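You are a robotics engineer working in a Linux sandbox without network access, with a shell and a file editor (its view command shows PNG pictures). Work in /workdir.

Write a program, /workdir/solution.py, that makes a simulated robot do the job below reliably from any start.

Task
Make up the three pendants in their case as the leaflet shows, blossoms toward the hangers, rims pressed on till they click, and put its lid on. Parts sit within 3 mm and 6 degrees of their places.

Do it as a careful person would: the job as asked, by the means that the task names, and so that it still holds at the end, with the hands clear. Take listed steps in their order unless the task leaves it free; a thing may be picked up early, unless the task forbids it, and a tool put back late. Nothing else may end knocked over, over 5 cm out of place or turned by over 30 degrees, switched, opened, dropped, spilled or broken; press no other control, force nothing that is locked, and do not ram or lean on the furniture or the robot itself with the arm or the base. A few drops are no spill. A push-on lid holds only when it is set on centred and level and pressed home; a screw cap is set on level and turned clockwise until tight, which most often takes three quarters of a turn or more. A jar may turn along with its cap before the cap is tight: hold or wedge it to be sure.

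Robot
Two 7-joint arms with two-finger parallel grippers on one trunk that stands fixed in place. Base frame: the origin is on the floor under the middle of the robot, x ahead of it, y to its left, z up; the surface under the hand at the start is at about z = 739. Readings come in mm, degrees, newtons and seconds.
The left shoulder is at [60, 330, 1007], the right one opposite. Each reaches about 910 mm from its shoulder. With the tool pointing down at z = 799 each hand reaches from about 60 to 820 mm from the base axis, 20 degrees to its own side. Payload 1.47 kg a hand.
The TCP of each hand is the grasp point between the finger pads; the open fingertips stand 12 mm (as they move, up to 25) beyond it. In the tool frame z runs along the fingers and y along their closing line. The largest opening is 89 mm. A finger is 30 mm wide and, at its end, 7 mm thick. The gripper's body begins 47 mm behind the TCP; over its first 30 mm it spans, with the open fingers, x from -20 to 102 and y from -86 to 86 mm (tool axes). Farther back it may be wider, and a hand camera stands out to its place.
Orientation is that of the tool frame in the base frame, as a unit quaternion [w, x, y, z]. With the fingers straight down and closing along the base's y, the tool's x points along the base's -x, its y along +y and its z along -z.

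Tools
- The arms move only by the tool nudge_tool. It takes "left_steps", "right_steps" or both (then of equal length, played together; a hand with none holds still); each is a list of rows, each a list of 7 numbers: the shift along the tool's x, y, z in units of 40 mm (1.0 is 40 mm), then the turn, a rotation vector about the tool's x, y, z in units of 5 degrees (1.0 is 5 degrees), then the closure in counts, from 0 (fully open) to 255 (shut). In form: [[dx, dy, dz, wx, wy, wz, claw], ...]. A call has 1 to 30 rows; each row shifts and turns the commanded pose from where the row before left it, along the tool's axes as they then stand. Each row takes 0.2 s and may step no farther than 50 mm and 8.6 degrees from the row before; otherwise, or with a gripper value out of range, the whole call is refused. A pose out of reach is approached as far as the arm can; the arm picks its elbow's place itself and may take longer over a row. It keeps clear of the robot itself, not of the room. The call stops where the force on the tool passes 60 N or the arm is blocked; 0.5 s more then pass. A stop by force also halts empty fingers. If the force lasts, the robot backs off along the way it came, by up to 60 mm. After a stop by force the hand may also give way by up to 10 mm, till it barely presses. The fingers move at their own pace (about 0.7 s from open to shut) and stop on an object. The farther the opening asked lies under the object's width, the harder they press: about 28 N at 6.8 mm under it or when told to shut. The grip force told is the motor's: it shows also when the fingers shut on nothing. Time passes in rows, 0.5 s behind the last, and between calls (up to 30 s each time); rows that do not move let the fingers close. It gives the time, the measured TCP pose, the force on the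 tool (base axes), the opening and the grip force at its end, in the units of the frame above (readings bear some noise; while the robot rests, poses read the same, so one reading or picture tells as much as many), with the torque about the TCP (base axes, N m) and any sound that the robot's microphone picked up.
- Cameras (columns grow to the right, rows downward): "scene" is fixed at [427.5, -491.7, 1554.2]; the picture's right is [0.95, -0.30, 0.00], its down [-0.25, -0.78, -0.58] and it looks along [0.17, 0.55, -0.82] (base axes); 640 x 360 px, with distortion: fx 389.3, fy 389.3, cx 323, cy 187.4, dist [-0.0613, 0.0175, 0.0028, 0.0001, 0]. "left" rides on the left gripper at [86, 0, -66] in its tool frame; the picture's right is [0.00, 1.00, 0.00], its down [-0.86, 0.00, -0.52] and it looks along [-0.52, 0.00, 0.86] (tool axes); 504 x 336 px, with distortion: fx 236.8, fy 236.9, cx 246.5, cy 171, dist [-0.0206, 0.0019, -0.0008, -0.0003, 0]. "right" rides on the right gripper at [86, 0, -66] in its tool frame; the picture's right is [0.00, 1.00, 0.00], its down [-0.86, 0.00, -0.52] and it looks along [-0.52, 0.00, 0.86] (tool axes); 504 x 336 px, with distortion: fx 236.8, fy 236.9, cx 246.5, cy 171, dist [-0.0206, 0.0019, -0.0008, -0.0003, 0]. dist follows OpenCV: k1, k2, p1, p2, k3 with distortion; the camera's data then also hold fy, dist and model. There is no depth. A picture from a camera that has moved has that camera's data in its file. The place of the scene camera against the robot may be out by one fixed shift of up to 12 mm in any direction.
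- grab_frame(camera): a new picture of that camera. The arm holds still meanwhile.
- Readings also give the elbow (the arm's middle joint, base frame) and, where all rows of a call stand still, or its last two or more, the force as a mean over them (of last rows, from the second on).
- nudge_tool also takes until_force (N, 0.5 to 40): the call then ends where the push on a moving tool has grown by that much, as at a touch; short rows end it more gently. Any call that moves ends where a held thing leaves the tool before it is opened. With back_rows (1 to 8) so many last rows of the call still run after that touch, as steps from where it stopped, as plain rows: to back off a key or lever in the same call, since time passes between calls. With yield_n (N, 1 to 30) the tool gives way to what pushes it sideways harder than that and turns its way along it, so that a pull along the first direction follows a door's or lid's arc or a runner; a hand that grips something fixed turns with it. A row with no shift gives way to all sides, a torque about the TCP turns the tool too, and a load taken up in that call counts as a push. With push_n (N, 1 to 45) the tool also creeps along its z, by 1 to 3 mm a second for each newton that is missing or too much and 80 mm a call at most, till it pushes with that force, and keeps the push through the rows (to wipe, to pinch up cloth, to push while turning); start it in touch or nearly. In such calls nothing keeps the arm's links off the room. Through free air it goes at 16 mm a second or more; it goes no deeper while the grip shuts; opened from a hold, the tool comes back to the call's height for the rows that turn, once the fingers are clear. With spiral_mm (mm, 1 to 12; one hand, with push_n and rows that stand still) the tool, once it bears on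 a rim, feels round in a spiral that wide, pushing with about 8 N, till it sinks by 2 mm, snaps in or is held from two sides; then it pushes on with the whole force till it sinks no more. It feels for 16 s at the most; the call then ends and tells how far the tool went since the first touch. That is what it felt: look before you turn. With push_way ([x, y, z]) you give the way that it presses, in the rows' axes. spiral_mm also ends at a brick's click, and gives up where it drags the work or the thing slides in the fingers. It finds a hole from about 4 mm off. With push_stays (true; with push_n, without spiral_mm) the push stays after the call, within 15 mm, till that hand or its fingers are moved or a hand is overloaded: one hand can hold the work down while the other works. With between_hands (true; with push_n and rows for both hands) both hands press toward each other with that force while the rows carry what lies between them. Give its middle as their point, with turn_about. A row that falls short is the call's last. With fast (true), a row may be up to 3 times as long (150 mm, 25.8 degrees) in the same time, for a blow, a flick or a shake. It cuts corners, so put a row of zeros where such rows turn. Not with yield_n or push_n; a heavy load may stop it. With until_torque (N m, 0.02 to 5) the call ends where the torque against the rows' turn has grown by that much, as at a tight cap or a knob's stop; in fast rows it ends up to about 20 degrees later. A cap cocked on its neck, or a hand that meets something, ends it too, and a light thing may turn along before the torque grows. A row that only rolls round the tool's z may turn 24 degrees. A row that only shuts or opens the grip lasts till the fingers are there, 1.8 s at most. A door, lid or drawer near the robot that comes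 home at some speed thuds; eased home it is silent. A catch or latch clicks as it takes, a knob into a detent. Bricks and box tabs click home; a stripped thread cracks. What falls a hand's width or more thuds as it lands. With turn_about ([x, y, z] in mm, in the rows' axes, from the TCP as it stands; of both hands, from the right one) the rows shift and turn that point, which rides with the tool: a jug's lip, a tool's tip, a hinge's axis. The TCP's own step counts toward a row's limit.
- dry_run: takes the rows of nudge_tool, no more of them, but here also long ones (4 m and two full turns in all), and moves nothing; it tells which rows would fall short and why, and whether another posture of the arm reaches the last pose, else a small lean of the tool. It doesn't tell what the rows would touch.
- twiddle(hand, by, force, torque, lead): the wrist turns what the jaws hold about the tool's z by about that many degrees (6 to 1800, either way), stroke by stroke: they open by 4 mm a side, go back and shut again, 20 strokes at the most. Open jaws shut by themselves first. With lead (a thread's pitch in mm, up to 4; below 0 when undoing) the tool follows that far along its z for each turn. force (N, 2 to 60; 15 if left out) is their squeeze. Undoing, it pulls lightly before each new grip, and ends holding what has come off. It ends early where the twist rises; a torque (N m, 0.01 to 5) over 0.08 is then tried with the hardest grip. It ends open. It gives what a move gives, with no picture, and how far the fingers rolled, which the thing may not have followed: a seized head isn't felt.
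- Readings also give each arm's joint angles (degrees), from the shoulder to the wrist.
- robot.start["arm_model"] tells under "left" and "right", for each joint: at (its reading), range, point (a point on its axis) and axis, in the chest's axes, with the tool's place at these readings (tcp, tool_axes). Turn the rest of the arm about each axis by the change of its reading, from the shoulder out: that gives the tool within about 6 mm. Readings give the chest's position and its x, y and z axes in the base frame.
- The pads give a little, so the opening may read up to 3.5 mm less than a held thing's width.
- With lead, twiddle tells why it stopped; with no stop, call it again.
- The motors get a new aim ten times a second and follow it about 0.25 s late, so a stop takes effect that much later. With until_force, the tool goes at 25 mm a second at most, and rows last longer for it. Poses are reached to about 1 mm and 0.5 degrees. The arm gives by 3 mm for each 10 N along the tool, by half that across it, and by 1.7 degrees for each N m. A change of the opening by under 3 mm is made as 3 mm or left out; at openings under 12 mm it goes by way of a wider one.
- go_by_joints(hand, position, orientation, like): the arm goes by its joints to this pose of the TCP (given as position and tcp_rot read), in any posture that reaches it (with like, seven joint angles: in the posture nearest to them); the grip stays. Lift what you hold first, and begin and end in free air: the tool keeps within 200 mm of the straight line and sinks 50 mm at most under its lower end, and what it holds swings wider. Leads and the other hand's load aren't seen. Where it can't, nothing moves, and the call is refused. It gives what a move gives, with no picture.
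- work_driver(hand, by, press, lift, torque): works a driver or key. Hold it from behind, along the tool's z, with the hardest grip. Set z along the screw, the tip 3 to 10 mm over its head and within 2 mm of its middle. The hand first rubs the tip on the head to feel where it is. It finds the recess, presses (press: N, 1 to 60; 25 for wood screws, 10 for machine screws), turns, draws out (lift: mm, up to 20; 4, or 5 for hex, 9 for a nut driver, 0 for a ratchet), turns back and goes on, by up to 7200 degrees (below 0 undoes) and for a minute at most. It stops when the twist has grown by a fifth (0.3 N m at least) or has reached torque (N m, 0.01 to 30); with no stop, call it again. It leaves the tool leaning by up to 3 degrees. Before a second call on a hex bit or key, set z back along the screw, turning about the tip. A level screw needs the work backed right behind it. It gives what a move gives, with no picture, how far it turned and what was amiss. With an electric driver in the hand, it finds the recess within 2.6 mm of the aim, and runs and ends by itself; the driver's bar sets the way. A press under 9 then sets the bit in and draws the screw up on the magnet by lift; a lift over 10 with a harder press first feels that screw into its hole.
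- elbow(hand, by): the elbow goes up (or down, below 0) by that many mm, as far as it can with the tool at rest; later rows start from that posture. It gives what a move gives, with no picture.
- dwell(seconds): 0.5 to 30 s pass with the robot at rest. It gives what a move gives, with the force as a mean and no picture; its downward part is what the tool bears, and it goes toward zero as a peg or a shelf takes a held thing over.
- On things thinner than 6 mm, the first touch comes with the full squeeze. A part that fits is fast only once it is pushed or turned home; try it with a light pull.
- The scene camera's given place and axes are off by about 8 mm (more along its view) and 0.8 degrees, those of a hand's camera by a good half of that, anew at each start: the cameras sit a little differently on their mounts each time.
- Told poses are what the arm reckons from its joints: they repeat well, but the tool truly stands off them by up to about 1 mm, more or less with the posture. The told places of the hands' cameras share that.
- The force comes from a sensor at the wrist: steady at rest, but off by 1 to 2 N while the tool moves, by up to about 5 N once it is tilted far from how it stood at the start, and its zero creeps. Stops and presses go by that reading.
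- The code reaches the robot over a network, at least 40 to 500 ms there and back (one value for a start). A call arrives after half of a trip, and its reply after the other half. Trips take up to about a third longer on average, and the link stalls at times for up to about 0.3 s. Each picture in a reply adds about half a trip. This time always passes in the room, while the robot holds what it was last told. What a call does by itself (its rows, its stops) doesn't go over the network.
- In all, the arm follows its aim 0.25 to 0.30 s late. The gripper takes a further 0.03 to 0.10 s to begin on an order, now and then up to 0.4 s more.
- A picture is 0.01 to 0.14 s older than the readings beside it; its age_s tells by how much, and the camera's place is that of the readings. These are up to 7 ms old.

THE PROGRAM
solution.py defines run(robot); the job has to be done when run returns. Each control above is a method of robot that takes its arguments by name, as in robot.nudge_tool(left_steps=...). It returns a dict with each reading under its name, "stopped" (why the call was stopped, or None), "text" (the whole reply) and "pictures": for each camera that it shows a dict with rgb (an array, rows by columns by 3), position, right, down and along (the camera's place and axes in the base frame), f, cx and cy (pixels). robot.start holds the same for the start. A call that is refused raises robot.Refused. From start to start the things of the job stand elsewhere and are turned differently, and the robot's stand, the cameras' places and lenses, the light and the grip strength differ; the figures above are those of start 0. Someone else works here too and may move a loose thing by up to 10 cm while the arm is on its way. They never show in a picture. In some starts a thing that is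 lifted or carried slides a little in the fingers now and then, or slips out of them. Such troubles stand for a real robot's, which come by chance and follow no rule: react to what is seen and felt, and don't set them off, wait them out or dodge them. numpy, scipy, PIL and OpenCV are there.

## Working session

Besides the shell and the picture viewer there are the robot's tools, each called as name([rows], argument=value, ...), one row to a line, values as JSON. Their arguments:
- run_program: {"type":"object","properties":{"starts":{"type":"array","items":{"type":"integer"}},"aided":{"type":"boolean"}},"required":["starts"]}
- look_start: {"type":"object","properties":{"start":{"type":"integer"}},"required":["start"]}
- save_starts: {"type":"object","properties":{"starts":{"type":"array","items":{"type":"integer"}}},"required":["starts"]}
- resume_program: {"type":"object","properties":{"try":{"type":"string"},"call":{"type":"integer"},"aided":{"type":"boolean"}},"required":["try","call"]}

Start 0 reads:
clock: 0.0
left_position: [458.9, 272.4, 988.0]
left_tcp_rot: [0.001, 0.0, 1.0, -0.002]
left_wrist_force: [0.0, 0.0, 0.0]
left_torque: [0.0, 0.0, 0.0]
left_grip_width: 88.8
left_grip_force: 0.1
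left_joint angles: [88.6, -41.7, -64.3, 125.2, -37.6, 78.6, -140.0]
left_elbow: [103.0, 508.9, 1240.9]
right_position: [372.3, -120.6, 1085.8]
right_tcp_rot: [0.0, 0.0, 1.0, 0.0]
right_wrist_force: [0.0, 0.0, 0.0]
right_torque: [0.0, 0.0, 0.0]
right_grip_width: 88.8
right_grip_force: 0.0
right_joint angles: [57.2, -21.1, -18.9, 117.1, -6.7, 83.0, -139.6]
right_elbow: [41.9, -389.0, 1298.0]
chest position: [0.1, 0.0, 1007.0]
chest axes: [[1.0, 0.0001, 0.0], [-0.0001, 1.0, 0.0], [0.0, 0.0, 1.0]]
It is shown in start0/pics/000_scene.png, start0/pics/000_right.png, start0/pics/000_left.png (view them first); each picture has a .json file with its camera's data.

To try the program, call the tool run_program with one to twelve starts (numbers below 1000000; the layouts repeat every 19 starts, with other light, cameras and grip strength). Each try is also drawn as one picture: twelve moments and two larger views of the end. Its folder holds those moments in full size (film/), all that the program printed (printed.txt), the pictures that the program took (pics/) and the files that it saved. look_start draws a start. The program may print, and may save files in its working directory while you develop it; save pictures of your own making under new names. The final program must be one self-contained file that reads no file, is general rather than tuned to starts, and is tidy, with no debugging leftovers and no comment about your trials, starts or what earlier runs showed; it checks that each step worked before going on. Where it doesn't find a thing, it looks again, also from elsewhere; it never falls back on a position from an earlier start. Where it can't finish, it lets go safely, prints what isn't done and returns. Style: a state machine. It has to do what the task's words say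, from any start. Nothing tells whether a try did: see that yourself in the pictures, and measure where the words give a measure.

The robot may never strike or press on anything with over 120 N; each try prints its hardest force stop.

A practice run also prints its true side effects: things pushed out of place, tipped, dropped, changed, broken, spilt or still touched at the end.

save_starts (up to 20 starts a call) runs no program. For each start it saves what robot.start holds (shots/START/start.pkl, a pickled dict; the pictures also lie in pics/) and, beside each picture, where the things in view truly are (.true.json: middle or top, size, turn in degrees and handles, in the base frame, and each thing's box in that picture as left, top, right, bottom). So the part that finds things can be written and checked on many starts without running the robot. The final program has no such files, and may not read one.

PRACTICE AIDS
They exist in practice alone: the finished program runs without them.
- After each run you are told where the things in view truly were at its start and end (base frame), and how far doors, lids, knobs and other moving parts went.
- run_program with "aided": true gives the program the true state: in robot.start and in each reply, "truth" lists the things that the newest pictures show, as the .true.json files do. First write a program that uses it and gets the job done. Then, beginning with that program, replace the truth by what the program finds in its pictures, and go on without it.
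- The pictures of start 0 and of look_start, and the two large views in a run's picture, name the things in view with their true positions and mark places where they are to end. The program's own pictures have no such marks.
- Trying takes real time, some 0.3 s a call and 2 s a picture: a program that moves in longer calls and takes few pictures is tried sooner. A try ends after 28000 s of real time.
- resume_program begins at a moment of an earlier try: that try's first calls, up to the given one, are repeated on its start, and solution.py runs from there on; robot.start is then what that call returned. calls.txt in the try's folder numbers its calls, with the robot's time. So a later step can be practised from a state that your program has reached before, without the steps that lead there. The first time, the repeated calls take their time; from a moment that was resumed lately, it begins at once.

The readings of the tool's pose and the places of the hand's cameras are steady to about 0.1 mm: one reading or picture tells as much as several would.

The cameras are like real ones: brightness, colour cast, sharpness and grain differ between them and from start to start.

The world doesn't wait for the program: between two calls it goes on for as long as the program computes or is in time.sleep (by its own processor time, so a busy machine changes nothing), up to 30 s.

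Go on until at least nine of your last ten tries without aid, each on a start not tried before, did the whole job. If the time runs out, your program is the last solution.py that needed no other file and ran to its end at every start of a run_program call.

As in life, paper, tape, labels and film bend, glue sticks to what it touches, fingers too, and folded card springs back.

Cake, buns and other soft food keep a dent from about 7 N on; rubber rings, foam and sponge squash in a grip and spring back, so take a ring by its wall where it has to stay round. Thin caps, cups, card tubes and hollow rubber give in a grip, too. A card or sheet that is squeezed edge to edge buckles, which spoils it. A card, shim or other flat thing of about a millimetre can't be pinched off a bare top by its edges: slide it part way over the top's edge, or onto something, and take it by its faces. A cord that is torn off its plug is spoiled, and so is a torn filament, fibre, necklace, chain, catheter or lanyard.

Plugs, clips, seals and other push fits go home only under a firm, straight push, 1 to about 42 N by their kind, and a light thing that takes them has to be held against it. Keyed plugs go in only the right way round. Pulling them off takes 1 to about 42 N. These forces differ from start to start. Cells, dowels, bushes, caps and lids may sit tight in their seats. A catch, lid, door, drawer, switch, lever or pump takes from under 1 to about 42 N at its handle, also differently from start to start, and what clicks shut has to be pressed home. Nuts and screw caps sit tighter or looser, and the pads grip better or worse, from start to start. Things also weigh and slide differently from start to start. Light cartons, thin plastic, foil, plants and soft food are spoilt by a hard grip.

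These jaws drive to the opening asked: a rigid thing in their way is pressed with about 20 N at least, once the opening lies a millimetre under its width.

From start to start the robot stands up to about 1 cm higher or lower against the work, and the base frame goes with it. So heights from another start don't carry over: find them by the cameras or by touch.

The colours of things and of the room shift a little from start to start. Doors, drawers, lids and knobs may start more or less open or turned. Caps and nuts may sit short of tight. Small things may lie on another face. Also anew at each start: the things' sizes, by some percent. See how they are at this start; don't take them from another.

```bash
cd /workdir; ls -laR . | head -50; for f in start0/pics/*.json; do echo $f; cat $f; echo; done; nproc; python3 -V
```

```text
.:
total 16
drwxr-xr-x  4 agent agent 4096 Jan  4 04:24 .
drwxr-xr-x 22 root  root  4096 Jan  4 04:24 ..
drwxr-xr-x  2 agent agent 4096 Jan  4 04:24 pics
drwxr-xr-x  3 agent agent 4096 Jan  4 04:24 start0

./pics:
total 8
drwxr-xr-x 2 agent agent 4096 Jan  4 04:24 .
drwxr-xr-x 4 agent agent 4096 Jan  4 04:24 ..

./start0:
total 12
drwxr-xr-x 3 agent agent 4096 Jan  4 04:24 .
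drwxr-xr-x 4 agent agent 4096 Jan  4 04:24 ..
drwxr-xr-x 2 agent agent 4096 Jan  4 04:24 pics

./start0/pics:
total 920
drwxr-xr-x 2 agent agent   4096 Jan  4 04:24 .
drwxr-xr-x 3 agent agent   4096 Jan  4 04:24 ..
-rw-r--r-- 1 agent agent    274 Jan  1  1970 000_left.json
-rw-r--r-- 1 agent agent 269108 Jan  1  1970 000_left.png
-rw-r--r-- 1 agent agent    274 Jan  1  1970 000_right.json
-rw-r--r-- 1 agent agent 242128 Jan  1  1970 000_right.png
-rw-r--r-- 1 agent agent    273 Jan  1  1970 000_scene.json
-rw-r--r-- 1 agent agent 404600 Jan  1  1970 000_scene.png
start0/pics/000_left.json
{"position": [372.7, 271.2, 1053.9], "right": [-0.0008, 1.0, -0.0026], "down": [0.8556, 0.002, 0.5178], "along": [0.5178, -0.0019, -0.8556], "f": 236.8, "cx": 246.5, "cy": 171.0, "fy": 236.9, "dist": [-0.0206, 0.0019, -0.0008, -0.0003, 0], "model": "radial", "age_s": 0.044}
start0/pics/000_right.json
{"position": [286.1, -119.9, 1152.0], "right": [0.0002, 1.0, -0.0001], "down": [0.857, -0.0001, 0.5153], "along": [0.5153, -0.0003, -0.857], "f": 236.8, "cx": 246.5, "cy": 171.0, "fy": 236.9, "dist": [-0.0206, 0.0019, -0.0008, -0.0003, 0], "model": "radial", "age_s": 0.027}
start0/pics/000_scene.json
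{"position": [427.5, -491.7, 1554.2], "right": [0.9531, -0.3028, 0.0], "down": [-0.2471, -0.7777, -0.578], "along": [0.175, 0.5509, -0.8161], "f": 389.3, "cx": 323.0, "cy": 187.4, "fy": 389.3, "dist": [-0.0613, 0.0175, 0.0028, 0.0001, 0], "model": "radial", "age_s": 0.029}
2
Python 3.13.15
```

View /workdir/start0/pics/000_scene.png

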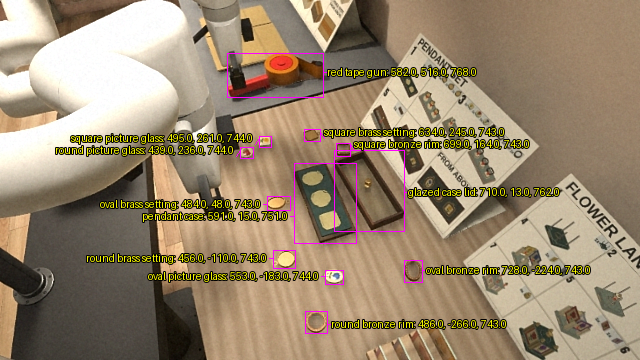

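View /workdir/start0/pics/000_right.png

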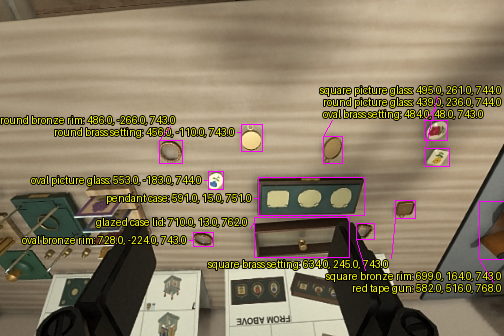

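View /workdir/start0/pics/000_left.png

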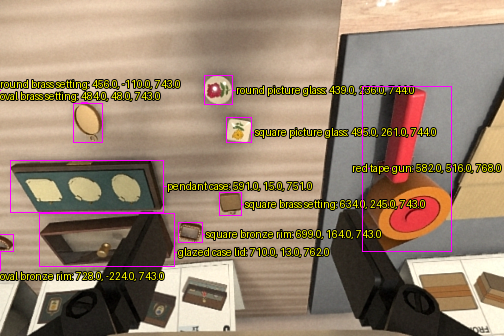

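save_starts(starts=[0,1,2,3,4,5,6,7,8,9,10,11,12,13,14,15,16,17,18])

```text
shots/0: start.pkl, pics/000_scene.true.json, pics/000_right.true.json, pics/000_left.true.json
shots/1: start.pkl, pics/000_scene.true.json, pics/000_right.true.json, pics/000_left.true.json
shots/2: start.pkl, pics/000_scene.true.json, pics/000_right.true.json, pics/000_left.true.json
shots/3: start.pkl, pics/000_scene.true.json, pics/000_right.true.json, pics/000_left.true.json
shots/4: start.pkl, pics/000_scene.true.json, pics/000_right.true.json, pics/000_left.true.json
shots/5: start.pkl, pics/000_scene.true.json, pics/000_right.true.json, pics/000_left.true.json
shots/6: start.pkl, pics/000_scene.true.json, pics/000_right.true.json, pics/000_left.true.json
shots/7: start.pkl, pics/000_scene.true.json, pics/000_right.true.json, pics/000_left.true.json
shots/8: start.pkl, pics/000_scene.true.json, pics/000_right.true.json, pics/000_left.true.json
shots/9: start.pkl, pics/000_scene.true.json, pics/000_right.true.json, pics/000_left.true.json
shots/10: start.pkl, pics/000_scene.true.json, pics/000_right.true.json, pics/000_left.true.json
shots/11: start.pkl, pics/000_scene.true.json, pics/000_right.true.json, pics/000_left.true.json
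shots/12: start.pkl, pics/000_scene.true.json, pics/000_right.true.json, pics/000_left.true.json
shots/13: start.pkl, pics/000_scene.true.json, pics/000_right.true.json, pics/000_left.true.json
shots/14: start.pkl, pics/000_scene.true.json, pics/000_right.true.json, pics/000_left.true.json
shots/15: start.pkl, pics/000_scene.true.json, pics/000_right.true.json, pics/000_left.true.json
shots/16: start.pkl, pics/000_scene.true.json, pics/000_right.true.json, pics/000_left.true.json
shots/17: start.pkl, pics/000_scene.true.json, pics/000_right.true.json, pics/000_left.true.json
shots/18: start.pkl, pics/000_scene.true.json, pics/000_right.true.json, pics/000_left.true.json
```

look_start(start=1)

```text
clock: 0.0
left_position: [362.2, 149.5, 1087.3]
left_tcp_rot: [0.0, 0.0, 1.0, 0.0]
left_wrist_force: [0.0, 0.0, 0.0]
left_torque: [0.0, 0.0, 0.0]
left_grip_width: 88.8
left_grip_force: 0.0
left_joint angles: [57.2, -26.4, -20.2, 120.7, -8.9, 84.4, -140.1]
left_elbow: [28.1, 412.1, 1291.0]
right_position: [435.3, -156.1, 1013.1]
right_tcp_rot: [0.0, -0.001, 1.0, 0.0]
right_wrist_force: [0.0, 0.0, 0.0]
right_torque: [0.0, 0.0, 0.0]
right_grip_width: 88.8
right_grip_force: 0.2
right_joint angles: [66.4, -15.7, -37.4, 122.1, -10.1, 70.8, -146.6]
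right_elbow: [74.0, -379.0, 1299.9]
chest position: [0.1, 0.1, 1007.0]
chest axes: [[1.0, 0.0004, 0.0], [-0.0004, 1.0, 0.0], [0.0, 0.0, 1.0]]
pictures: runs/002_start1/pics/000_scene.png, runs/002_start1/pics/000_right.png, runs/002_start1/pics/000_left.png
```

```bash
cd /workdir; ls -R shots/0 runs; cat shots/0/pics/000_scene.true.json; echo; python3 -c "
import pickle
s=pickle.load(open('shots/0/start.pkl','rb'))
for k,v in s.items():
    if k=='pictures':
        for c,p in v.items(): print(c,{a:(b if a!='rgb' else b.shape) for a,b in p.items()})
    else: print(k,repr(v))
"
```

```text
runs:
002_start1

runs/002_start1:
pics

runs/002_start1/pics:
000_left.json
000_left.png
000_right.json
000_right.png
000_scene.json
000_scene.png

shots/0:
pics
start.pkl

shots/0/pics:
000_left.json
000_left.png
000_left.true.json
000_right.json
000_right.png
000_right.true.json
000_scene.json
000_scene.png
000_scene.true.json
{"time_s": 0.0, "things": [{"name": "pendant case", "centre": [591.0, 15.0, 751.0], "size": [218.0, 92.0, 25.0], "yaw": -89.0, "tilt": 0, "foot_top_z": [739.0, 764.0], "box": [294, 163, 356, 243]}, {"name": "oval brass setting", "centre": [484.0, 48.0, 743.0], "size": [34.0, 58.0, 8.0], "yaw": -98.0, "tilt": 0, "foot_top_z": [739.0, 747.0], "box": [267, 196, 290, 210]}, {"name": "oval picture glass", "centre": [553.0, -183.0, 744.0], "size": [30.0, 42.0, 11.0], "yaw": -114.0, "tilt": 0, "foot_top_z": [739.0, 750.0], "box": [325, 270, 343, 284]}, {"name": "round brass setting", "centre": [456.0, -110.0, 743.0], "size": [39.0, 52.0, 8.0], "yaw": 94.0, "tilt": 0, "foot_top_z": [739.0, 747.0], "box": [273, 250, 295, 268]}, {"name": "round picture glass", "centre": [439.0, 236.0, 744.0], "size": [35.0, 35.0, 11.0], "yaw": -178.0, "tilt": 0, "foot_top_z": [739.0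, 750.0], "box": [240, 147, 253, 158]}, {"name": "square brass setting", "centre": [634.0, 245.0, 743.0], "size": [36.0, 48.0, 8.0], "yaw": -83.0, "tilt": 0, "foot_top_z": [739.0, 747.0], "box": [304, 129, 320, 141]}, {"name": "square picture glass", "centre": [495.0, 261.0, 744.0], "size": [32.0, 32.0, 11.0], "yaw": -100.0, "tilt": 0, "foot_top_z": [739.0, 750.0], "box": [259, 136, 271, 147]}, {"name": "glazed case lid", "centre": [710.0, 13.0, 762.0], "size": [216.0, 89.0, 47.0], "yaw": -84.0, "tilt": 0, "foot_top_z": [739.0, 785.0], "box": [334, 150, 404, 231]}, {"name": "oval bronze rim", "centre": [728.0, -224.0, 743.0], "size": [38.0, 49.0, 9.0], "yaw": 156.0, "tilt": 0, "foot_top_z": [739.0, 748.0], "box": [404, 260, 422, 282]}, {"name": "round bronze rim", "centre": [486.0, -266.0, 743.0], "size": [44.0, 44.0, 9.0], "yaw": -9.0, "tilt": 0, "foot_top_z": [739.0, 748.0], "box": [305, 311, 327, 333]}, {"name": "square bronze rim", "centre": [699.0, 164.0, 743.0], "size": [40.0, 40.0, 9.0], "yaw": -107.0, "tilt": 0, "foot_top_z": [739.0, 748.0], "box": [336, 143, 350, 156]}, {"name": "red tape gun", "centre": [582.0, 516.0, 768.0], "size": [307.0, 125.0, 58.0], "yaw": 9.0, "tilt": 0, "foot_top_z": [739.0, 797.0], "handles": [[492.0, 484.0, 768.0]], "box": [227, 53, 323, 97]}]}
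stopped None
text 'clock: 0.0\nleft_position: [458.9, 272.4, 988.0]\nleft_tcp_rot: [0.001, 0.0, 1.0, -0.002]\nleft_wrist_force: [0.0, 0.0, 0.0]\nleft_torque: [0.0, 0.0, 0.0]\nleft_grip_width: 88.8\nleft_grip_force: 0.1\nleft_joint angles: [88.6, -41.7, -64.3, 125.2, -37.6, 78.6, -140.0]\nleft_elbow: [103.0, 508.9, 1240.9]\nright_position: [372.3, -120.6, 1085.8]\nright_tcp_rot: [0.0, 0.0, 1.0, 0.0]\nright_wrist_force: [0.0, 0.0, 0.0]\nright_torque: [0.0, 0.0, 0.0]\nright_grip_width: 88.8\nright_grip_force: 0.0\nright_joint angles: [57.2, -21.1, -18.9, 117.1, -6.7, 83.0, -139.6]\nright_elbow: [41.9, -389.0, 1298.0]\nchest position: [0.1, 0.0, 1007.0]\nchest axes: [[1.0, 0.0001, 0.0], [-0.0001, 1.0, 0.0], [0.0, 0.0, 1.0]]'
clock 0.0
left_position [458.9, 272.4, 988.0]
left_tcp_rot [0.001, 0.0, 1.0, -0.002]
left_wrist_force [0.0, 0.0, 0.0]
left_torque [0.0, 0.0, 0.0]
left_grip_width 88.8
left_grip_force 0.1
left_joint angles [88.6, -41.7, -64.3, 125.2, -37.6, 78.6, -140.0]
left_elbow [103.0, 508.9, 1240.9]
right_position [372.3, -120.6, 1085.8]
right_tcp_rot [0.0, 0.0, 1.0, 0.0]
right_wrist_force [0.0, 0.0, 0.0]
right_torque [0.0, 0.0, 0.0]
right_grip_width 88.8
right_grip_force 0.0
right_joint angles [57.2, -21.1, -18.9, 117.1, -6.7, 83.0, -139.6]
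right_elbow [41.9, -389.0, 1298.0]
chest position [0.1, 0.0, 1007.0]
chest axes [[1.0, 0.0001, 0.0], [-0.0001, 1.0, 0.0], [0.0, 0.0, 1.0]]
scene {'position': array([ 427.5, -491.7, 1554.2]), 'right': array([ 0.9531, -0.3028,  0.    ]), 'down': array([-0.2471, -0.7777, -0.578 ]), 'along': array([ 0.175 ,  0.5509, -0.8161]), 'f': 389.3, 'cx': 323.0, 'cy': 187.4, 'fy': 389.3, 'dist': array([-0.0613,  0.0175,  0.0028,  0.0001,  0.    ]), 'model': 'radial', 'age_s': 0.029, 'rgb': (360, 640, 3)}
right {'position': array([ 286.1, -119.9, 1152. ]), 'right': array([ 2.e-04,  1.e+00, -1.e-04]), 'down': array([ 8.570e-01, -1.000e-04,  5.153e-01]), 'along': array([ 5.153e-01, -3.000e-04, -8.570e-01]), 'f': 236.8, 'cx': 246.5, 'cy': 171.0, 'fy': 236.9, 'dist': array([-0.0206,  0.0019, -0.0008, -0.0003,  0.    ]), 'model': 'radial', 'age_s': 0.027, 'rgb': (336, 504, 3)}
left {'position': array([ 372.7,  271.2, 1053.9]), 'right': array([-8.0e-04,  1.0e+00, -2.6e-03]), 'down': array([0.8556, 0.002 , 0.5178]), 'along': array([ 0.5178, -0.0019, -0.8556]), 'f': 236.8, 'cx': 246.5, 'cy': 171.0, 'fy': 236.9, 'dist': array([-0.0206,  0.0019, -0.0008, -0.0003,  0.    ]), 'model': 'radial', 'age_s': 0.044, 'rgb': (336, 504, 3)}
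arm_model {'left': {'at': [88.63, -41.69, -64.29, 125.16, -37.61, 78.61, -140.03], 'range': [[-175.0, 175.0], [-116.0, 118.0], [-175.0, 175.0], [-3.0, 181.0], [-175.0, 175.0], [-95.0, 178.0], [-175.0, 175.0]], 'point': [[60.0, 330.0, 0.0], [60.0, 330.0, 0.0], [55.3, 524.8, 218.8], [103.0, 508.9, 234.0], [400.1, 321.8, 227.6], [400.1, 321.8, 227.6], [458.5, 272.7, 130.9]], 'axis': [[0.0, 0.0, -1.0], [0.9997, 0.024, 0.0], [0.016, -0.6649, -0.7468], [0.4176, 0.683, -0.5992], [-0.7519, 0.6301, 0.1942], [0.6422, 0.7666, -0.0008], [-0.002, 0.0027, 1.0]], 'slides': [False, False, False, False, False, False, False], 'tcp': [458.8, 272.3, -18.9], 'tool_axes': [[-1.0, -0.0002, -0.002], [-0.0002, 1.0, -0.0027], [0.002, -0.0027, -1.0]]}, 'right': {'at': [57.25, -21.1, -18.93, 117.11, -6.74, 83.03, -139.62], 'range': [[-175.0, 175.0], [-116.0, 118.0], [-175.0, 175.0], [-3.0, 181.0], [-175.0, 175.0], [-95.0, 178.0], [-175.0, 175.0]], 'point': [[60.0, -330.0, 0.0], [60.0, -330.0, 0.0], [2.9, -418.7, 273.4], [42.3, -388.9, 291.2], [314.5, -169.8, 325.8], [314.5, -169.8, 325.8], [372.4, -120.6, 228.7]], 'axis': [[0.0, 0.0, 1.0], [-0.841, 0.541, 0.0], [-0.1947, -0.3027, 0.933], [-0.6318, 0.7663, 0.1168], [0.7565, 0.6424, -0.1221], [-0.6473, 0.7623, 0.0002], [-0.0007, -0.0003, -1.0]], 'slides': [False, False, False, False, False, False, False], 'tcp': [372.3, -120.7, 78.9], 'tool_axes': [[-1.0, 0.0008, 0.0007], [0.0008, 1.0, -0.0003], [-0.0007, -0.0003, -1.0]]}}
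```

View /workdir/runs/002_start1/pics/000_scene.png

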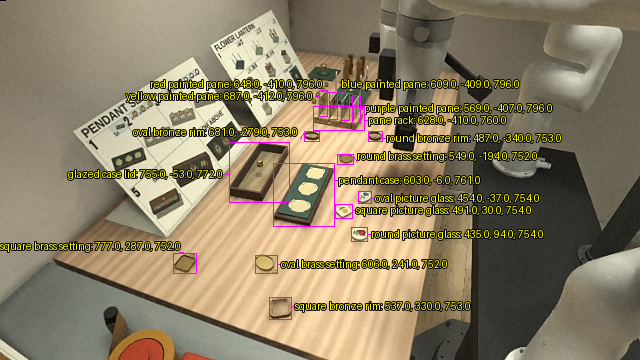

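```bash
cd /workdir; mkdir -p dev view; cat > dev/tab.py <<'E'
import json,glob,pickle,numpy as np
for s in range(19):
    T={}
    for c in ['scene','left','right']:
        for t in json.load(open(f'shots/{s}/pics/000_{c}.true.json'))['things']:
            T[t['name']]=t
    st=pickle.load(open(f'shots/{s}/start.pkl','rb'))
    print('---',s,st['left_position'],st['right_position'],st['pictures']['scene']['position'], [ (st['pictures'][c]['rgb'].shape,st['pictures'][c]['f']) for c in ('scene','left')])
    for n in sorted(T):
        t=T[n]
        print('  %-24s'%n,t['centre'],t['size'],t['yaw'],t['tilt'],t['foot_top_z'],t.get('handles',''))
E
python3 dev/tab.py | head -230
```

```text
--- 0 [458.9, 272.4, 988.0] [372.3, -120.6, 1085.8] [ 427.5 -491.7 1554.2] [((360, 640, 3), 389.3), ((336, 504, 3), 236.8)]
  glazed case lid          [710.0, 13.0, 762.0] [216.0, 89.0, 47.0] -84.0 0 [739.0, 785.0] 
  oval brass setting       [484.0, 48.0, 743.0] [34.0, 58.0, 8.0] -98.0 0 [739.0, 747.0] 
  oval bronze rim          [728.0, -224.0, 743.0] [38.0, 49.0, 9.0] 156.0 0 [739.0, 748.0] 
  oval picture glass       [553.0, -183.0, 744.0] [30.0, 42.0, 11.0] -114.0 0 [739.0, 750.0] 
  pendant case             [591.0, 15.0, 751.0] [218.0, 92.0, 25.0] -89.0 0 [739.0, 764.0] 
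  red tape gun             [582.0, 516.0, 768.0] [307.0, 125.0, 58.0] 9.0 0 [739.0, 797.0] [[492.0, 484.0, 768.0]]
  round brass setting      [456.0, -110.0, 743.0] [39.0, 52.0, 8.0] 94.0 0 [739.0, 747.0] 
  round bronze rim         [486.0, -266.0, 743.0] [44.0, 44.0, 9.0] -9.0 0 [739.0, 748.0] 
  round picture glass      [439.0, 236.0, 744.0] [35.0, 35.0, 11.0] -178.0 0 [739.0, 750.0] 
  square brass setting     [634.0, 245.0, 743.0] [36.0, 48.0, 8.0] -83.0 0 [739.0, 747.0] 
  square bronze rim        [699.0, 164.0, 743.0] [40.0, 40.0, 9.0] -107.0 0 [739.0, 748.0] 
  square picture glass     [495.0, 261.0, 744.0] [32.0, 32.0, 11.0] -100.0 0 [739.0, 750.0] 
--- 1 [362.2, 149.5, 1087.3] [435.3, -156.1, 1013.1] [ 335.3  686.3 1400.7] [((360, 640, 3), 374.3), ((336, 504, 3), 236.8)]
  blue painted pane        [609.0, -409.0, 796.0] [74.0, 3.0, 81.0] -92.0 0 [756.0, 836.0] 
  glazed case lid          [755.0, -53.0, 772.0] [222.0, 91.0, 48.0] -86.0 0 [748.0, 796.0] 
  oval brass setting       [606.0, 241.0, 752.0] [35.0, 59.0, 8.0] 68.0 0 [748.0, 756.0] 
  oval bronze rim          [681.0, -279.0, 753.0] [39.0, 51.0, 9.0] -88.0 0 [748.0, 757.0] 
  oval picture glass       [454.0, -37.0, 754.0] [31.0, 43.0, 12.0] 162.0 0 [748.0, 760.0] 
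  pane rack                [628.0, -410.0, 760.0] [94.0, 150.0, 24.0] -92.0 0 [748.0, 772.0] 
  pendant case             [603.0, -6.0, 761.0] [224.0, 94.0, 26.0] -88.0 0 [748.0, 774.0] 
  purple painted pane      [569.0, -407.0, 796.0] [74.0, 3.0, 81.0] -92.0 0 [756.0, 836.0] 
  red painted pane         [648.0, -410.0, 796.0] [74.0, 3.0, 81.0] -92.0 0 [756.0, 836.0] 
  round brass setting      [549.0, -194.0, 752.0] [40.0, 53.0, 8.0] -117.0 0 [748.0, 756.0] 
  round bronze rim         [487.0, -340.0, 753.0] [45.0, 45.0, 9.0] -28.0 0 [748.0, 757.0] 
  round picture glass      [435.0, 94.0, 754.0] [36.0, 36.0, 12.0] 102.0 0 [748.0, 760.0] 
  square brass setting     [777.0, 287.0, 752.0] [37.0, 50.0, 8.0] 178.0 0 [748.0, 756.0] 
  square bronze rim        [537.0, 330.0, 753.0] [41.0, 41.0, 9.0] -63.0 0 [748.0, 757.0] 
  square picture glass     [491.0, 30.0, 754.0] [33.0, 33.0, 12.0] 54.0 0 [748.0, 760.0] 
  yellow painted pane      [687.0, -412.0, 796.0] [74.0, 3.0, 81.0] -92.0 0 [756.0, 836.0] 
--- 2 [456.1, 74.6, 1008.5] [412.8, -338.3, 1020.8] [ 344.1 -803.7 1471.8] [((360, 640, 3), 402.3), ((336, 504, 3), 236.8)]
  blue painted pane        [557.0, -599.0, 797.0] [75.0, 3.0, 82.0] -95.0 0 [756.0, 837.0] 
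  glazed case lid          [718.0, -239.0, 772.0] [215.0, 88.0, 46.0] 85.0 0 [748.0, 795.0] 
  oval brass setting       [641.0, -37.0, 752.0] [34.0, 58.0, 8.0] 63.0 0 [748.0, 756.0] 
  oval bronze rim          [607.0, -441.0, 753.0] [38.0, 49.0, 9.0] 87.0 0 [748.0, 757.0] 
  oval picture glass       [550.0, -496.0, 754.0] [30.0, 41.0, 11.0] 165.0 0 [748.0, 760.0] 
  pane rack                [577.0, -600.0, 761.0] [95.0, 152.0, 25.0] -95.0 0 [748.0, 773.0] 
  pendant case             [477.0, -191.0, 761.0] [218.0, 92.0, 25.0] -87.0 0 [748.0, 773.0] 
  purple painted pane      [518.0, -595.0, 797.0] [75.0, 3.0, 82.0] -95.0 0 [756.0, 837.0] 
  red painted pane         [597.0, -602.0, 797.0] [75.0, 3.0, 82.0] -95.0 0 [756.0, 837.0] 
  red tape gun             [656.0, 314.0, 777.0] [307.0, 125.0, 58.0] 0.0 0 [748.0, 806.0] [[563.0, 296.0, 777.0]]
  round brass setting      [383.0, -360.0, 752.0] [39.0, 52.0, 8.0] -120.0 0 [748.0, 756.0] 
  round bronze rim         [596.0, -344.0, 753.0] [44.0, 44.0, 9.0] 16.0 0 [748.0, 757.0] 
  round picture glass      [500.0, 67.0, 754.0] [35.0, 35.0, 11.0] -160.0 0 [748.0, 760.0] 
  square brass setting     [759.0, -85.0, 752.0] [36.0, 48.0, 8.0] 93.0 0 [748.0, 756.0] 
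  square bronze rim        [521.0, -9.0, 753.0] [40.0, 40.0, 9.0] -129.0 0 [748.0, 757.0] 
  square picture glass     [740.0, -23.0, 754.0] [32.0, 32.0, 11.0] -8.0 0 [748.0, 760.0] 
--- 3 [422.0, 190.5, 1071.6] [378.5, -101.8, 1085.4] [ 205.2 -713.1 1327.7] [((360, 640, 3), 437.2), ((336, 504, 3), 236.8)]
  glazed case lid          [692.0, -13.0, 770.0] [212.0, 87.0, 46.0] -85.0 0 [747.0, 793.0] 
  oval brass setting       [426.0, -101.0, 751.0] [34.0, 57.0, 8.0] -54.0 0 [747.0, 755.0] 
  oval bronze rim          [704.0, -319.0, 752.0] [37.0, 49.0, 9.0] 90.0 0 [747.0, 756.0] 
  oval picture glass       [453.0, 14.0, 753.0] [30.0, 41.0, 11.0] 25.0 0 [747.0, 758.0] 
  pendant case             [569.0, -35.0, 759.0] [215.0, 90.0, 25.0] -87.0 0 [747.0, 772.0] 
  red tape gun             [594.0, 424.0, 776.0] [307.0, 125.0, 58.0] 6.0 0 [747.0, 805.0] [[503.0, 397.0, 776.0]]
  round brass setting      [311.0, -235.0, 751.0] [38.0, 51.0, 8.0] 172.0 0 [747.0, 755.0] 
  round bronze rim         [643.0, -253.0, 752.0] [43.0, 43.0, 9.0] 39.0 0 [747.0, 756.0] 
  round picture glass      [604.0, 199.0, 753.0] [35.0, 35.0, 11.0] 55.0 0 [747.0, 758.0] 
  square brass setting     [424.0, 96.0, 751.0] [35.0, 47.0, 8.0] -26.0 0 [747.0, 755.0] 
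  square bronze rim        [674.0, 243.0, 752.0] [39.0, 39.0, 9.0] -130.0 0 [747.0, 756.0] 
  square picture glass     [694.0, 160.0, 753.0] [32.0, 32.0, 11.0] -120.0 0 [747.0, 758.0] 
--- 4 [353.1, 603.0, 1074.7] [498.4, -225.6, 1005.2] [ 386.7  799.3 1594.4] [((360, 640, 3), 473.1), ((336, 504, 3), 236.8)]
  blue painted pane        [565.0, -470.0, 789.0] [77.0, 3.0, 84.0] -95.0 0 [747.0, 831.0] 
  glazed case lid          [733.0, -104.0, 762.0] [214.0, 88.0, 46.0] -79.0 0 [739.0, 785.0] 
  oval brass setting       [610.0, 281.0, 743.0] [34.0, 57.0, 8.0] -100.0 0 [739.0, 747.0] 
  oval bronze rim          [479.0, -283.0, 743.0] [38.0, 49.0, 9.0] -173.0 0 [739.0, 748.0] 
  oval picture glass       [473.0, -207.0, 744.0] [30.0, 41.0, 11.0] 83.0 0 [739.0, 750.0] 
  pane rack                [585.0, -471.0, 752.0] [98.0, 157.0, 26.0] -95.0 0 [739.0, 764.0] 
  pendant case             [595.0, -38.0, 751.0] [216.0, 91.0, 25.0] -93.0 0 [739.0, 764.0] 
  purple painted pane      [524.0, -466.0, 789.0] [77.0, 3.0, 84.0] -95.0 0 [747.0, 831.0] 
  red painted pane         [606.0, -473.0, 789.0] [77.0, 3.0, 84.0] -95.0 0 [747.0, 831.0] 
  round brass setting      [391.0, -303.0, 743.0] [39.0, 51.0, 8.0] 93.0 0 [739.0, 747.0] 
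  round bronze rim         [661.0, -318.0, 743.0] [43.0, 43.0, 9.0] -35.0 0 [739.0, 748.0] 
  round picture glass      [665.0, 162.0, 744.0] [35.0, 35.0, 11.0] -19.0 0 [739.0, 750.0] 
  square brass setting     [497.0, 77.0, 743.0] [36.0, 48.0, 8.0] 74.0 0 [739.0, 747.0] 
  square bronze rim        [790.0, 237.0, 743.0] [40.0, 40.0, 9.0] 23.0 0 [739.0, 748.0] 
  square picture glass     [558.0, 168.0, 744.0] [32.0, 32.0, 11.0] -31.0 0 [739.0, 750.0] 
  yellow painted pane      [647.0, -477.0, 789.0] [77.0, 3.0, 84.0] -95.0 0 [747.0, 831.0] 
--- 5 [398.4, 235.7, 1082.2] [594.2, -239.9, 986.2] [ 465.3  648.5 1582.4] [((360, 640, 3), 371.2), ((336, 504, 3), 236.8)]
  blue painted pane        [587.0, -347.0, 786.0] [79.0, 3.0, 86.0] -97.0 0 [743.0, 829.0] 
  glazed case lid          [770.0, -5.0, 759.0] [221.0, 91.0, 48.0] -95.0 0 [735.0, 782.0] 
  oval brass setting       [837.0, 302.0, 739.0] [35.0, 59.0, 8.0] 36.0 0 [735.0, 743.0] 
  oval bronze rim          [704.0, -234.0, 740.0] [39.0, 50.0, 9.0] -139.0 0 [735.0, 744.0] 
  oval picture glass       [511.0, 35.0, 741.0] [31.0, 42.0, 12.0] -82.0 0 [735.0, 747.0] 
  pane rack                [607.0, -350.0, 748.0] [100.0, 159.0, 26.0] -97.0 0 [735.0, 761.0] 
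  pendant case             [625.0, 47.0, 748.0] [223.0, 94.0, 26.0] -91.0 0 [735.0, 761.0] 
  purple painted pane      [545.0, -342.0, 786.0] [79.0, 3.0, 86.0] -97.0 0 [743.0, 829.0] 
  red painted pane         [628.0, -352.0, 786.0] [79.0, 3.0, 86.0] -97.0 0 [743.0, 829.0] 
  round brass setting      [401.0, -80.0, 739.0] [40.0, 53.0, 8.0] -62.0 0 [735.0, 743.0] 
  round bronze rim         [492.0, -98.0, 740.0] [45.0, 45.0, 9.0] 77.0 0 [735.0, 744.0] 
  round picture glass      [519.0, 118.0, 741.0] [36.0, 36.0, 12.0] 10.0 0 [735.0, 747.0] 
  square brass setting     [670.0, 390.0, 739.0] [37.0, 49.0, 8.0] -26.0 0 [735.0, 743.0] 
  square bronze rim        [732.0, 205.0, 740.0] [41.0, 41.0, 9.0] 53.0 0 [735.0, 744.0] 
  square picture glass     [486.0, 232.0, 741.0] [33.0, 33.0, 12.0] -130.0 0 [735.0, 747.0] 
  yellow painted pane      [670.0, -357.0, 786.0] [79.0, 3.0, 86.0] -97.0 0 [743.0, 829.0] 
--- 6 [460.4, 269.7, 981.4] [428.0, -176.0, 1050.4] [ 172.1 -826.3 1546.4] [((360, 640, 3), 473.1), ((336, 504, 3), 236.8)]
  blue painted pane        [598.0, -387.0, 783.0] [76.0, 3.0, 83.0] -87.0 0 [742.0, 825.0] 
  glazed case lid          [696.0, -14.0, 757.0] [212.0, 87.0, 46.0] -86.0 0 [734.0, 780.0] 
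  oval brass setting       [467.0, 266.0, 738.0] [34.0, 57.0, 8.0] 180.0 0 [734.0, 742.0] 
  oval bronze rim          [688.0, -189.0, 739.0] [37.0, 49.0, 9.0] -92.0 0 [734.0, 743.0] 
  oval picture glass       [557.0, -140.0, 740.0] [30.0, 41.0, 11.0] -11.0 0 [734.0, 745.0] 
  pane rack                [619.0, -386.0, 747.0] [96.0, 154.0, 25.0] -87.0 0 [734.0, 759.0] 
  pendant case             [568.0, 23.0, 746.0] [215.0, 90.0, 25.0] -89.0 0 [734.0, 759.0] 
  purple painted pane      [558.0, -389.0, 783.0] [76.0, 3.0, 83.0] -87.0 0 [742.0, 825.0] 
  red painted pane         [639.0, -385.0, 783.0] [76.0, 3.0, 83.0] -87.0 0 [742.0, 825.0] 
  red tape gun             [579.0, 531.0, 763.0] [307.0, 125.0, 58.0] 8.0 0 [734.0, 792.0] [[488.0, 501.0, 763.0]]
  round brass setting      [473.0, -178.0, 738.0] [38.0, 51.0, 8.0] 111.0 0 [734.0, 742.0] 
  round bronze rim         [574.0, -232.0, 739.0] [43.0, 43.0, 9.0] -148.0 0 [734.0, 743.0] 
  round picture glass      [549.0, 273.0, 740.0] [35.0, 35.0, 11.0] 133.0 0 [734.0, 745.0] 
  square brass setting     [748.0, 198.0, 738.0] [35.0, 47.0, 8.0] -145.0 0 [734.0, 742.0] 
  square bronze rim        [572.0, 190.0, 739.0] [39.0, 39.0, 9.0] -1.0 0 [734.0, 743.0] 
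  square picture glass     [669.0, 171.0, 740.0] [32.0, 32.0, 11.0] 177.0 0 [734.0, 745.0] 
--- 7 [433.8, 162.3, 1009.2] [442.3, -136.6, 1017.5] [  75.9 -892.  1522.7] [((360, 640, 3), 473.1), ((336, 504, 3), 236.8)]
  blue painted pane        [665.0, -421.0, 784.0] [73.0, 3.0, 80.0] -85.0 0 [744.0, 824.0] 
  glazed case lid          [720.0, 4.0, 760.0] [213.0, 88.0, 46.0] -76.0 0 [737.0, 783.0] 
  oval brass setting       [410.0, 63.0, 741.0] [34.0, 57.0, 8.0] 9.0 0 [737.0, 745.0] 
  oval bronze rim          [624.0, -249.0, 741.0] [38.0, 49.0, 9.0] 46.0 0 [737.0, 746.0] 
  oval picture glass       [592.0, -129.0, 742.0] [30.0, 41.0, 11.0] -89.0 0 [737.0, 748.0] 
  pendant case             [577.0, 13.0, 749.0] [216.0, 91.0, 25.0] -90.0 0 [737.0, 761.0] 
  purple painted pane      [626.0, -424.0, 784.0] [73.0, 3.0, 80.0] -85.0 0 [744.0, 824.0] 
  red painted pane         [704.0, -417.0, 784.0] [73.0, 3.0, 80.0] -85.0 0 [744.0, 824.0] 
  round brass setting      [491.0, -324.0, 741.0] [39.0, 51.0, 8.0] 125.0 0 [737.0, 745.0] 
  round bronze rim         [797.0, -215.0, 741.0] [43.0, 43.0, 9.0] -50.0 0 [737.0, 746.0] 
  round picture glass      [468.0, -22.0, 742.0] [35.0, 35.0, 11.0] -107.0 0 [737.0, 748.0] 
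  square brass setting     [703.0, 190.0, 741.0] [36.0, 48.0, 8.0] -169.0 0 [737.0, 745.0] 
  square bronze rim        [614.0, 251.0, 741.0] [39.0, 39.0, 9.0] 73.0 0 [737.0, 746.0] 
  square picture glass     [607.0, 162.0, 742.0] [32.0, 32.0, 11.0] 176.0 0 [737.0, 748.0] 
--- 8 [431.2, 166.6, 1006.2] [571.5, -261.9, 992.0] [ 405.1  685.5 1391.5] [((360, 640, 3), 439.5), ((336, 504, 3), 236.8)]
  blue painted pane        [714.0, -464.0, 792.0] [78.0, 3.0, 85.0] -85.0 0 [749.0, 834.0] 
  glazed case lid          [817.0, -82.0, 764.0] [213.0, 87.0, 46.0] -98.0 0 [741.0, 787.0] 
  oval brass setting       [759.0, 262.0, 745.0] [34.0, 57.0, 8.0] -88.0 0 [741.0, 749.0] 
  oval bronze rim          [534.0, 14.0, 746.0] [37.0, 49.0, 9.0] 70.0 0 [741.0, 750.0] 
  oval picture glass       [500.0, -268.0, 747.0] [30.0, 41.0, 11.0] -12.0 0 [741.0, 752.0] 
  pane rack                [735.0, -462.0, 754.0] [99.0, 159.0, 26.0] -85.0 0 [741.0, 767.0] 
  pendant case             [656.0, -80.0, 754.0] [215.0, 91.0, 25.0] -75.0 0 [741.0, 766.0] 
  purple painted pane      [673.0, -467.0, 792.0] [78.0, 3.0, 85.0] -85.0 0 [749.0, 834.0] 
  red painted pane         [756.0, -460.0, 792.0] [78.0, 3.0, 85.0] -85.0 0 [749.0, 834.0] 
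  round brass setting      [770.0, -245.0, 745.0] [39.0, 51.0, 8.0] -103.0 0 [741.0, 749.0] 
  round bronze rim         [535.0, -194.0, 746.0] [43.0, 43.0, 9.0] 57.0 0 [741.0, 750.0] 
  round picture glass      [490.0, 224.0, 747.0] [35.0, 35.0, 11.0] 61.0 0 [741.0, 752.0] 
  square brass setting     [761.0, 134.0, 745.0] [36.0, 48.0, 8.0] 9.0 0 [741.0, 749.0] 
  square bronze rim        [558.0, 130.0, 746.0] [39.0, 39.0, 9.0] -143.0 0 [741.0, 750.0] 
  square picture glass     [693.0, 140.0, 747.0] [32.0, 32.0, 11.0] 165.0 0 [741.0, 752.0] 
  yellow painted pane      [797.0, -457.0, 792.0] [78.0, 3.0, 85.0] -85.0 0 [749.0, 834.0] 
--- 9 [435.9, 156.1, 1005.4] [414.4, -206.0, 1076.8] [ 382.2 -793.6 1350.6] [((360, 640, 3), 396.0), ((336, 504, 3), 236.8)]
  glazed case lid          [755.0, 7.0, 757.0] [222.0, 91.0, 48.0] -89.0 0 [733.0, 781.0] 
  oval brass setting       [508.0, 140.0, 737.0] [35.0, 59.0, 8.0] -70.0 0 [733.0, 741.0] 
  oval bronze rim          [444.0, -216.0, 738.0] [39.0, 51.0, 9.0] -24.0 0 [733.0, 742.0] 
  oval picture glass       [491.0, -43.0, 739.0] [31.0, 43.0, 12.0] -95.0 0 [733.0, 745.0] 
  pendant case             [623.0, 34.0, 746.0] [225.0, 95.0, 26.0] 84.0 0 [733.0, 759.0] 
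  purple painted pane      [553.0, -498.0, 781.0] [73.0, 3.0, 80.0] -94.0 0 [741.0, 820.0] 
  red tape gun             [675.0, 414.0, 762.0] [307.0, 125.0, 58.0] 1.0 0 [733.0, 791.0] [[582.0, 394.0, 762.0]]
  round brass setting      [722.0, -206.0, 737.0] [40.0, 53.0, 8.0] -65.0 0 [733.0, 741.0] 
  round bronze rim         [495.0, -378.0, 738.0] [45.0, 45.0, 9.0] -76.0 0 [733.0, 742.0] 
  round picture glass      [552.0, -139.0, 739.0] [36.0, 36.0, 12.0] 111.0 0 [733.0, 745.0] 
  square brass setting     [526.0, -222.0, 737.0] [37.0, 50.0, 8.0] -148.0 0 [733.0, 741.0] 
  square bronze rim        [641.0, 242.0, 738.0] [41.0, 41.0, 9.0] 137.0 0 [733.0, 742.0] 
  square picture glass     [483.0, 227.0, 739.0] [33.0, 33.0, 12.0] 21.0 0 [733.0, 745.0] 
--- 10 [415.5, 203.8, 1086.0] [427.2, -176.7, 1006.8] [ 534.  -710.9 1300.6] [((360, 640, 3), 396.6), ((336, 504, 3), 236.8)]
  blue painted pane        [670.0, -420.0, 792.0] [78.0, 3.0, 85.0] -85.0 0 [750.0, 835.0] 
  glazed case lid          [796.0, 4.0, 765.0] [212.0, 87.0, 46.0] 100.0 0 [742.0, 788.0] 
  oval brass setting       [789.0, 223.0, 746.0] [34.0, 57.0, 8.0] -116.0 0 [742.0, 750.0] 
  oval bronze rim          [748.0, -221.0, 747.0] [37.0, 48.0, 9.0] 143.0 0 [742.0, 751.0] 
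  oval picture glass       [592.0, -198.0, 748.0] [30.0, 41.0, 11.0] 62.0 0 [742.0, 753.0] 
  pane rack                [690.0, -418.0, 755.0] [99.0, 158.0, 26.0] -85.0 0 [742.0, 768.0] 
  pendant case             [554.0, -8.0, 754.0] [215.0, 90.0, 25.0] -18.0 0 [742.0, 767.0] 
  purple painted pane      [628.0, -423.0, 792.0] [78.0, 3.0, 85.0] -85.0 0 [750.0, 835.0] 
  red painted pane         [711.0, -416.0, 792.0] [78.0, 3.0, 85.0] -85.0 0 [750.0, 835.0] 
  round brass setting      [439.0, -202.0, 746.0] [38.0, 51.0, 8.0] 141.0 0 [742.0, 750.0] 
  round bronze rim         [638.0, -292.0, 747.0] [43.0, 43.0, 9.0] -150.0 0 [742.0, 751.0] 
  round picture glass      [544.0, 259.0, 748.0] [35.0, 35.0, 11.0] 110.0 0 [742.0, 753.0] 
  square brass setting     [409.0, 122.0, 746.0] [35.0, 47.0, 8.0] 2.0 0 [742.0, 750.0] 
  square bronze rim        [688.0, 175.0, 747.0] [39.0, 39.0, 9.0] -85.0 0 [742.0, 751.0] 
  square picture glass     [671.0, 284.0, 748.0] [32.0, 32.0, 11.0] 115.0 0 [742.0, 753.0] 
--- 11 [407.4, 219.9, 1056.0] [436.3, -154.4, 1021.4] [ 348.4  707.6 1451.3] [((360, 640, 3), 407.0), ((336, 504, 3), 236.8)]
  blue painted pane        [569.0, -402.0, 794.0] [74.0, 3.0, 81.0] -92.0 0 [754.0, 835.0] 
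  glazed case lid          [733.0, -13.0, 770.0] [221.0, 91.0, 48.0] -85.0 0 [746.0, 794.0] 
  oval brass setting       [530.0, 315.0, 750.0] [35.0, 59.0, 8.0] -127.0 0 [746.0, 754.0] 
  oval bronze rim          [624.0, -226.0, 751.0] [39.0, 50.0, 9.0] 176.0 0 [746.0, 756.0] 
  oval picture glass       [574.0, -108.0, 752.0] [31.0, 42.0, 12.0] -161.0 0 [746.0, 758.0] 
  pane rack                [589.0, -402.0, 758.0] [94.0, 150.0, 24.0] -92.0 0 [746.0, 771.0] 
  pendant case             [499.0, 64.0, 759.0] [223.0, 94.0, 26.0] 5.0 0 [746.0, 772.0] 
  purple painted pane      [529.0, -400.0, 794.0] [74.0, 3.0, 81.0] -92.0 0 [754.0, 835.0] 
  red painted pane         [608.0, -403.0, 794.0] [74.0, 3.0, 81.0] -92.0 0 [754.0, 835.0] 
  round brass setting      [486.0, -107.0, 750.0] [40.0, 53.0, 8.0] 26.0 0 [746.0, 754.0] 
  round bronze rim         [752.0, -214.0, 751.0] [45.0, 45.0, 9.0] -102.0 0 [746.0, 756.0] 
  round picture glass      [440.0, 208.0, 752.0] [36.0, 36.0, 12.0] 98.0 0 [746.0, 758.0] 
  square brass setting     [726.0, 154.0, 750.0] [37.0, 49.0, 8.0] 176.0 0 [746.0, 754.0] 
  square bronze rim        [660.0, 332.0, 751.0] [41.0, 41.0, 9.0] 159.0 0 [746.0, 756.0] 
  square picture glass     [580.0, 242.0, 752.0] [33.0, 33.0, 12.0] 27.0 0 [746.0, 758.0] 
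  yellow painted pane      [648.0, -405.0, 794.0] [74.0, 3.0, 81.0] -92.0 0 [754.0, 835.0] 
--- 12 [373.3, 118.4, 1082.7] [414.1, -206.3, 1024.8] [ 461.1  528.6 1596.1] [((360, 640, 3), 453.3), ((336, 504, 3), 236.8)]
  blue painted pane        [558.0, -460.0, 797.0] [78.0, 3.0, 85.0] -94.0 0 [755.0, 840.0] 
  glazed case lid          [766.0, 153.0, 770.0] [219.0, 90.0, 47.0] 81.0 0 [747.0, 794.0] 
  oval brass setting       [401.0, -50.0, 751.0] [35.0, 59.0, 8.0] 57.0 0 [747.0, 755.0] 
  oval bronze rim          [629.0, -184.0, 751.0] [39.0, 50.0, 9.0] -99.0 0 [747.0, 756.0] 
  oval picture glass       [368.0, -153.0, 753.0] [31.0, 42.0, 12.0] 17.0 0 [747.0, 758.0] 
  pane rack                [579.0, -462.0, 760.0] [99.0, 158.0, 26.0] -94.0 0 [747.0, 773.0] 
  pendant case             [577.0, 4.0, 760.0] [222.0, 93.0, 26.0] 98.0 0 [747.0, 772.0] 
  purple painted pane      [516.0, -457.0, 797.0] [78.0, 3.0, 85.0] -94.0 0 [755.0, 840.0] 
  red painted pane         [599.0, -463.0, 797.0] [78.0, 3.0, 85.0] -94.0 0 [755.0, 840.0] 
  round brass setting      [480.0, -158.0, 751.0] [40.0, 52.0, 8.0] -116.0 0 [747.0, 755.0] 
  round bronze rim         [645.0, -257.0, 751.0] [44.0, 44.0, 9.0] -84.0 0 [747.0, 756.0] 
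  round picture glass      [732.0, -122.0, 753.0] [36.0, 36.0, 12.0] 66.0 0 [747.0, 758.0] 
  square brass setting     [673.0, 251.0, 751.0] [37.0, 49.0, 8.0] 52.0 0 [747.0, 755.0] 
  square bronze rim        [539.0, 198.0, 751.0] [40.0, 40.0, 9.0] -37.0 0 [747.0, 756.0] 
  square picture glass     [605.0, 186.0, 753.0] [33.0, 33.0, 12.0] 140.0 0 [747.0, 758.0] 
  yellow painted pane      [641.0, -466.0, 797.0] [78.0, 3.0, 85.0] -94.0 0 [755.0, 840.0] 
--- 13 [422.8, 188.8, 1008.2] [450.5, -105.1, 985.5] [ 247.5  673.  1358.1] [((360, 640, 3), 399.2), ((336, 504, 3), 236.8)]
  blue painted pane        [623.0, -386.0, 784.0] [78.0, 3.0, 85.0] -90.0 0 [741.0, 827.0] 
  glazed case lid          [753.0, -35.0, 757.0] [217.0, 89.0, 47.0] 106.0 0 [733.0, 780.0] 
  oval brass setting       [742.0, 311.0, 737.0] [34.0, 58.0, 8.0] -67.0 0 [733.0, 741.0] 
  oval bronze rim          [755.0, -219.0, 738.0] [38.0, 50.0, 9.0] 98.0 0 [733.0, 742.0] 
  oval picture glass       [617.0, -136.0, 739.0] [30.0, 42.0, 11.0] -60.0 0 [733.0, 745.0] 
  pane rack                [644.0, -386.0, 746.0] [99.0, 159.0, 26.0] -90.0 0 [733.0, 759.0] 
  pendant case             [613.0, 33.0, 746.0] [219.0, 92.0, 25.0] -87.0 0 [733.0, 758.0] 
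  purple painted pane      [582.0, -386.0, 784.0] [78.0, 3.0, 85.0] -90.0 0 [741.0, 827.0] 
  red painted pane         [665.0, -386.0, 784.0] [78.0, 3.0, 85.0] -90.0 0 [741.0, 827.0] 
  round brass setting      [488.0, -48.0, 737.0] [39.0, 52.0, 8.0] -101.0 0 [733.0, 741.0] 
  round bronze rim         [502.0, -192.0, 738.0] [44.0, 44.0, 9.0] -92.0 0 [733.0, 742.0] 
  round picture glass      [445.0, 284.0, 739.0] [36.0, 36.0, 11.0] 61.0 0 [733.0, 745.0] 
  square brass setting     [644.0, 266.0, 737.0] [36.0, 48.0, 8.0] 74.0 0 [733.0, 741.0] 
  square bronze rim        [518.0, 124.0, 738.0] [40.0, 40.0, 9.0] -159.0 0 [733.0, 742.0] 
  square picture glass     [532.0, 252.0, 739.0] [32.0, 32.0, 11.0] 8.0 0 [733.0, 745.0] 
  yellow painted pane      [707.0, -387.0, 784.0] [78.0, 3.0, 85.0] -90.0 0 [741.0, 827.0] 
--- 14 [415.9, 203.9, 1038.2] [411.4, -211.3, 1055.0] [ 506.9  551.8 1543. ] [((360, 640, 3), 438.1), ((336, 504, 3), 236.8)]
  blue painted pane        [583.0, -459.0, 788.0] [76.0, 3.0, 83.0] -96.0 0 [746.0, 829.0] 
  glazed case lid          [753.0, -18.0, 763.0] [226.0, 93.0, 49.0] -76.0 0 [738.0, 787.0] 
  oval brass setting       [467.0, -7.0, 742.0] [36.0, 60.0, 8.0] 132.0 0 [738.0, 747.0] 
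  oval bronze rim          [705.0, -188.0, 743.0] [40.0, 52.0, 10.0] -134.0 0 [738.0, 748.0] 
  oval picture glass       [420.0, -178.0, 744.0] [32.0, 44.0, 12.0] 70.0 0 [738.0, 750.0] Exception ignored on flushing sys.stdout:
BrokenPipeError: [Errno 32] Broken pipe
```

```bash
cd /workdir; python3 -c "
import cv2,numpy as np
ims=[cv2.imread(f'shots/{s}/pics/000_scene.png') for s in range(19)]
print([i.shape for i in ims])
ims=[cv2.resize(i,(640,360)) for i in ims]
for k in range(2):
    g=ims[k*9:k*9+9]
    cv2.imwrite(f'view/sc{k}.png',np.vstack([np.hstack(g[i*3:i*3+3]) for i in range(3)]))
"
```

```text
[(360, 640, 3), (360, 640, 3), (360, 640, 3), (360, 640, 3), (360, 640, 3), (360, 640, 3), (360, 640, 3), (360, 640, 3), (360, 640, 3), (360, 640, 3), (360, 640, 3), (360, 640, 3), (360, 640, 3), (360, 640, 3), (360, 640, 3), (360, 640, 3), (360, 640, 3), (360, 640, 3), (360, 640, 3)]
```

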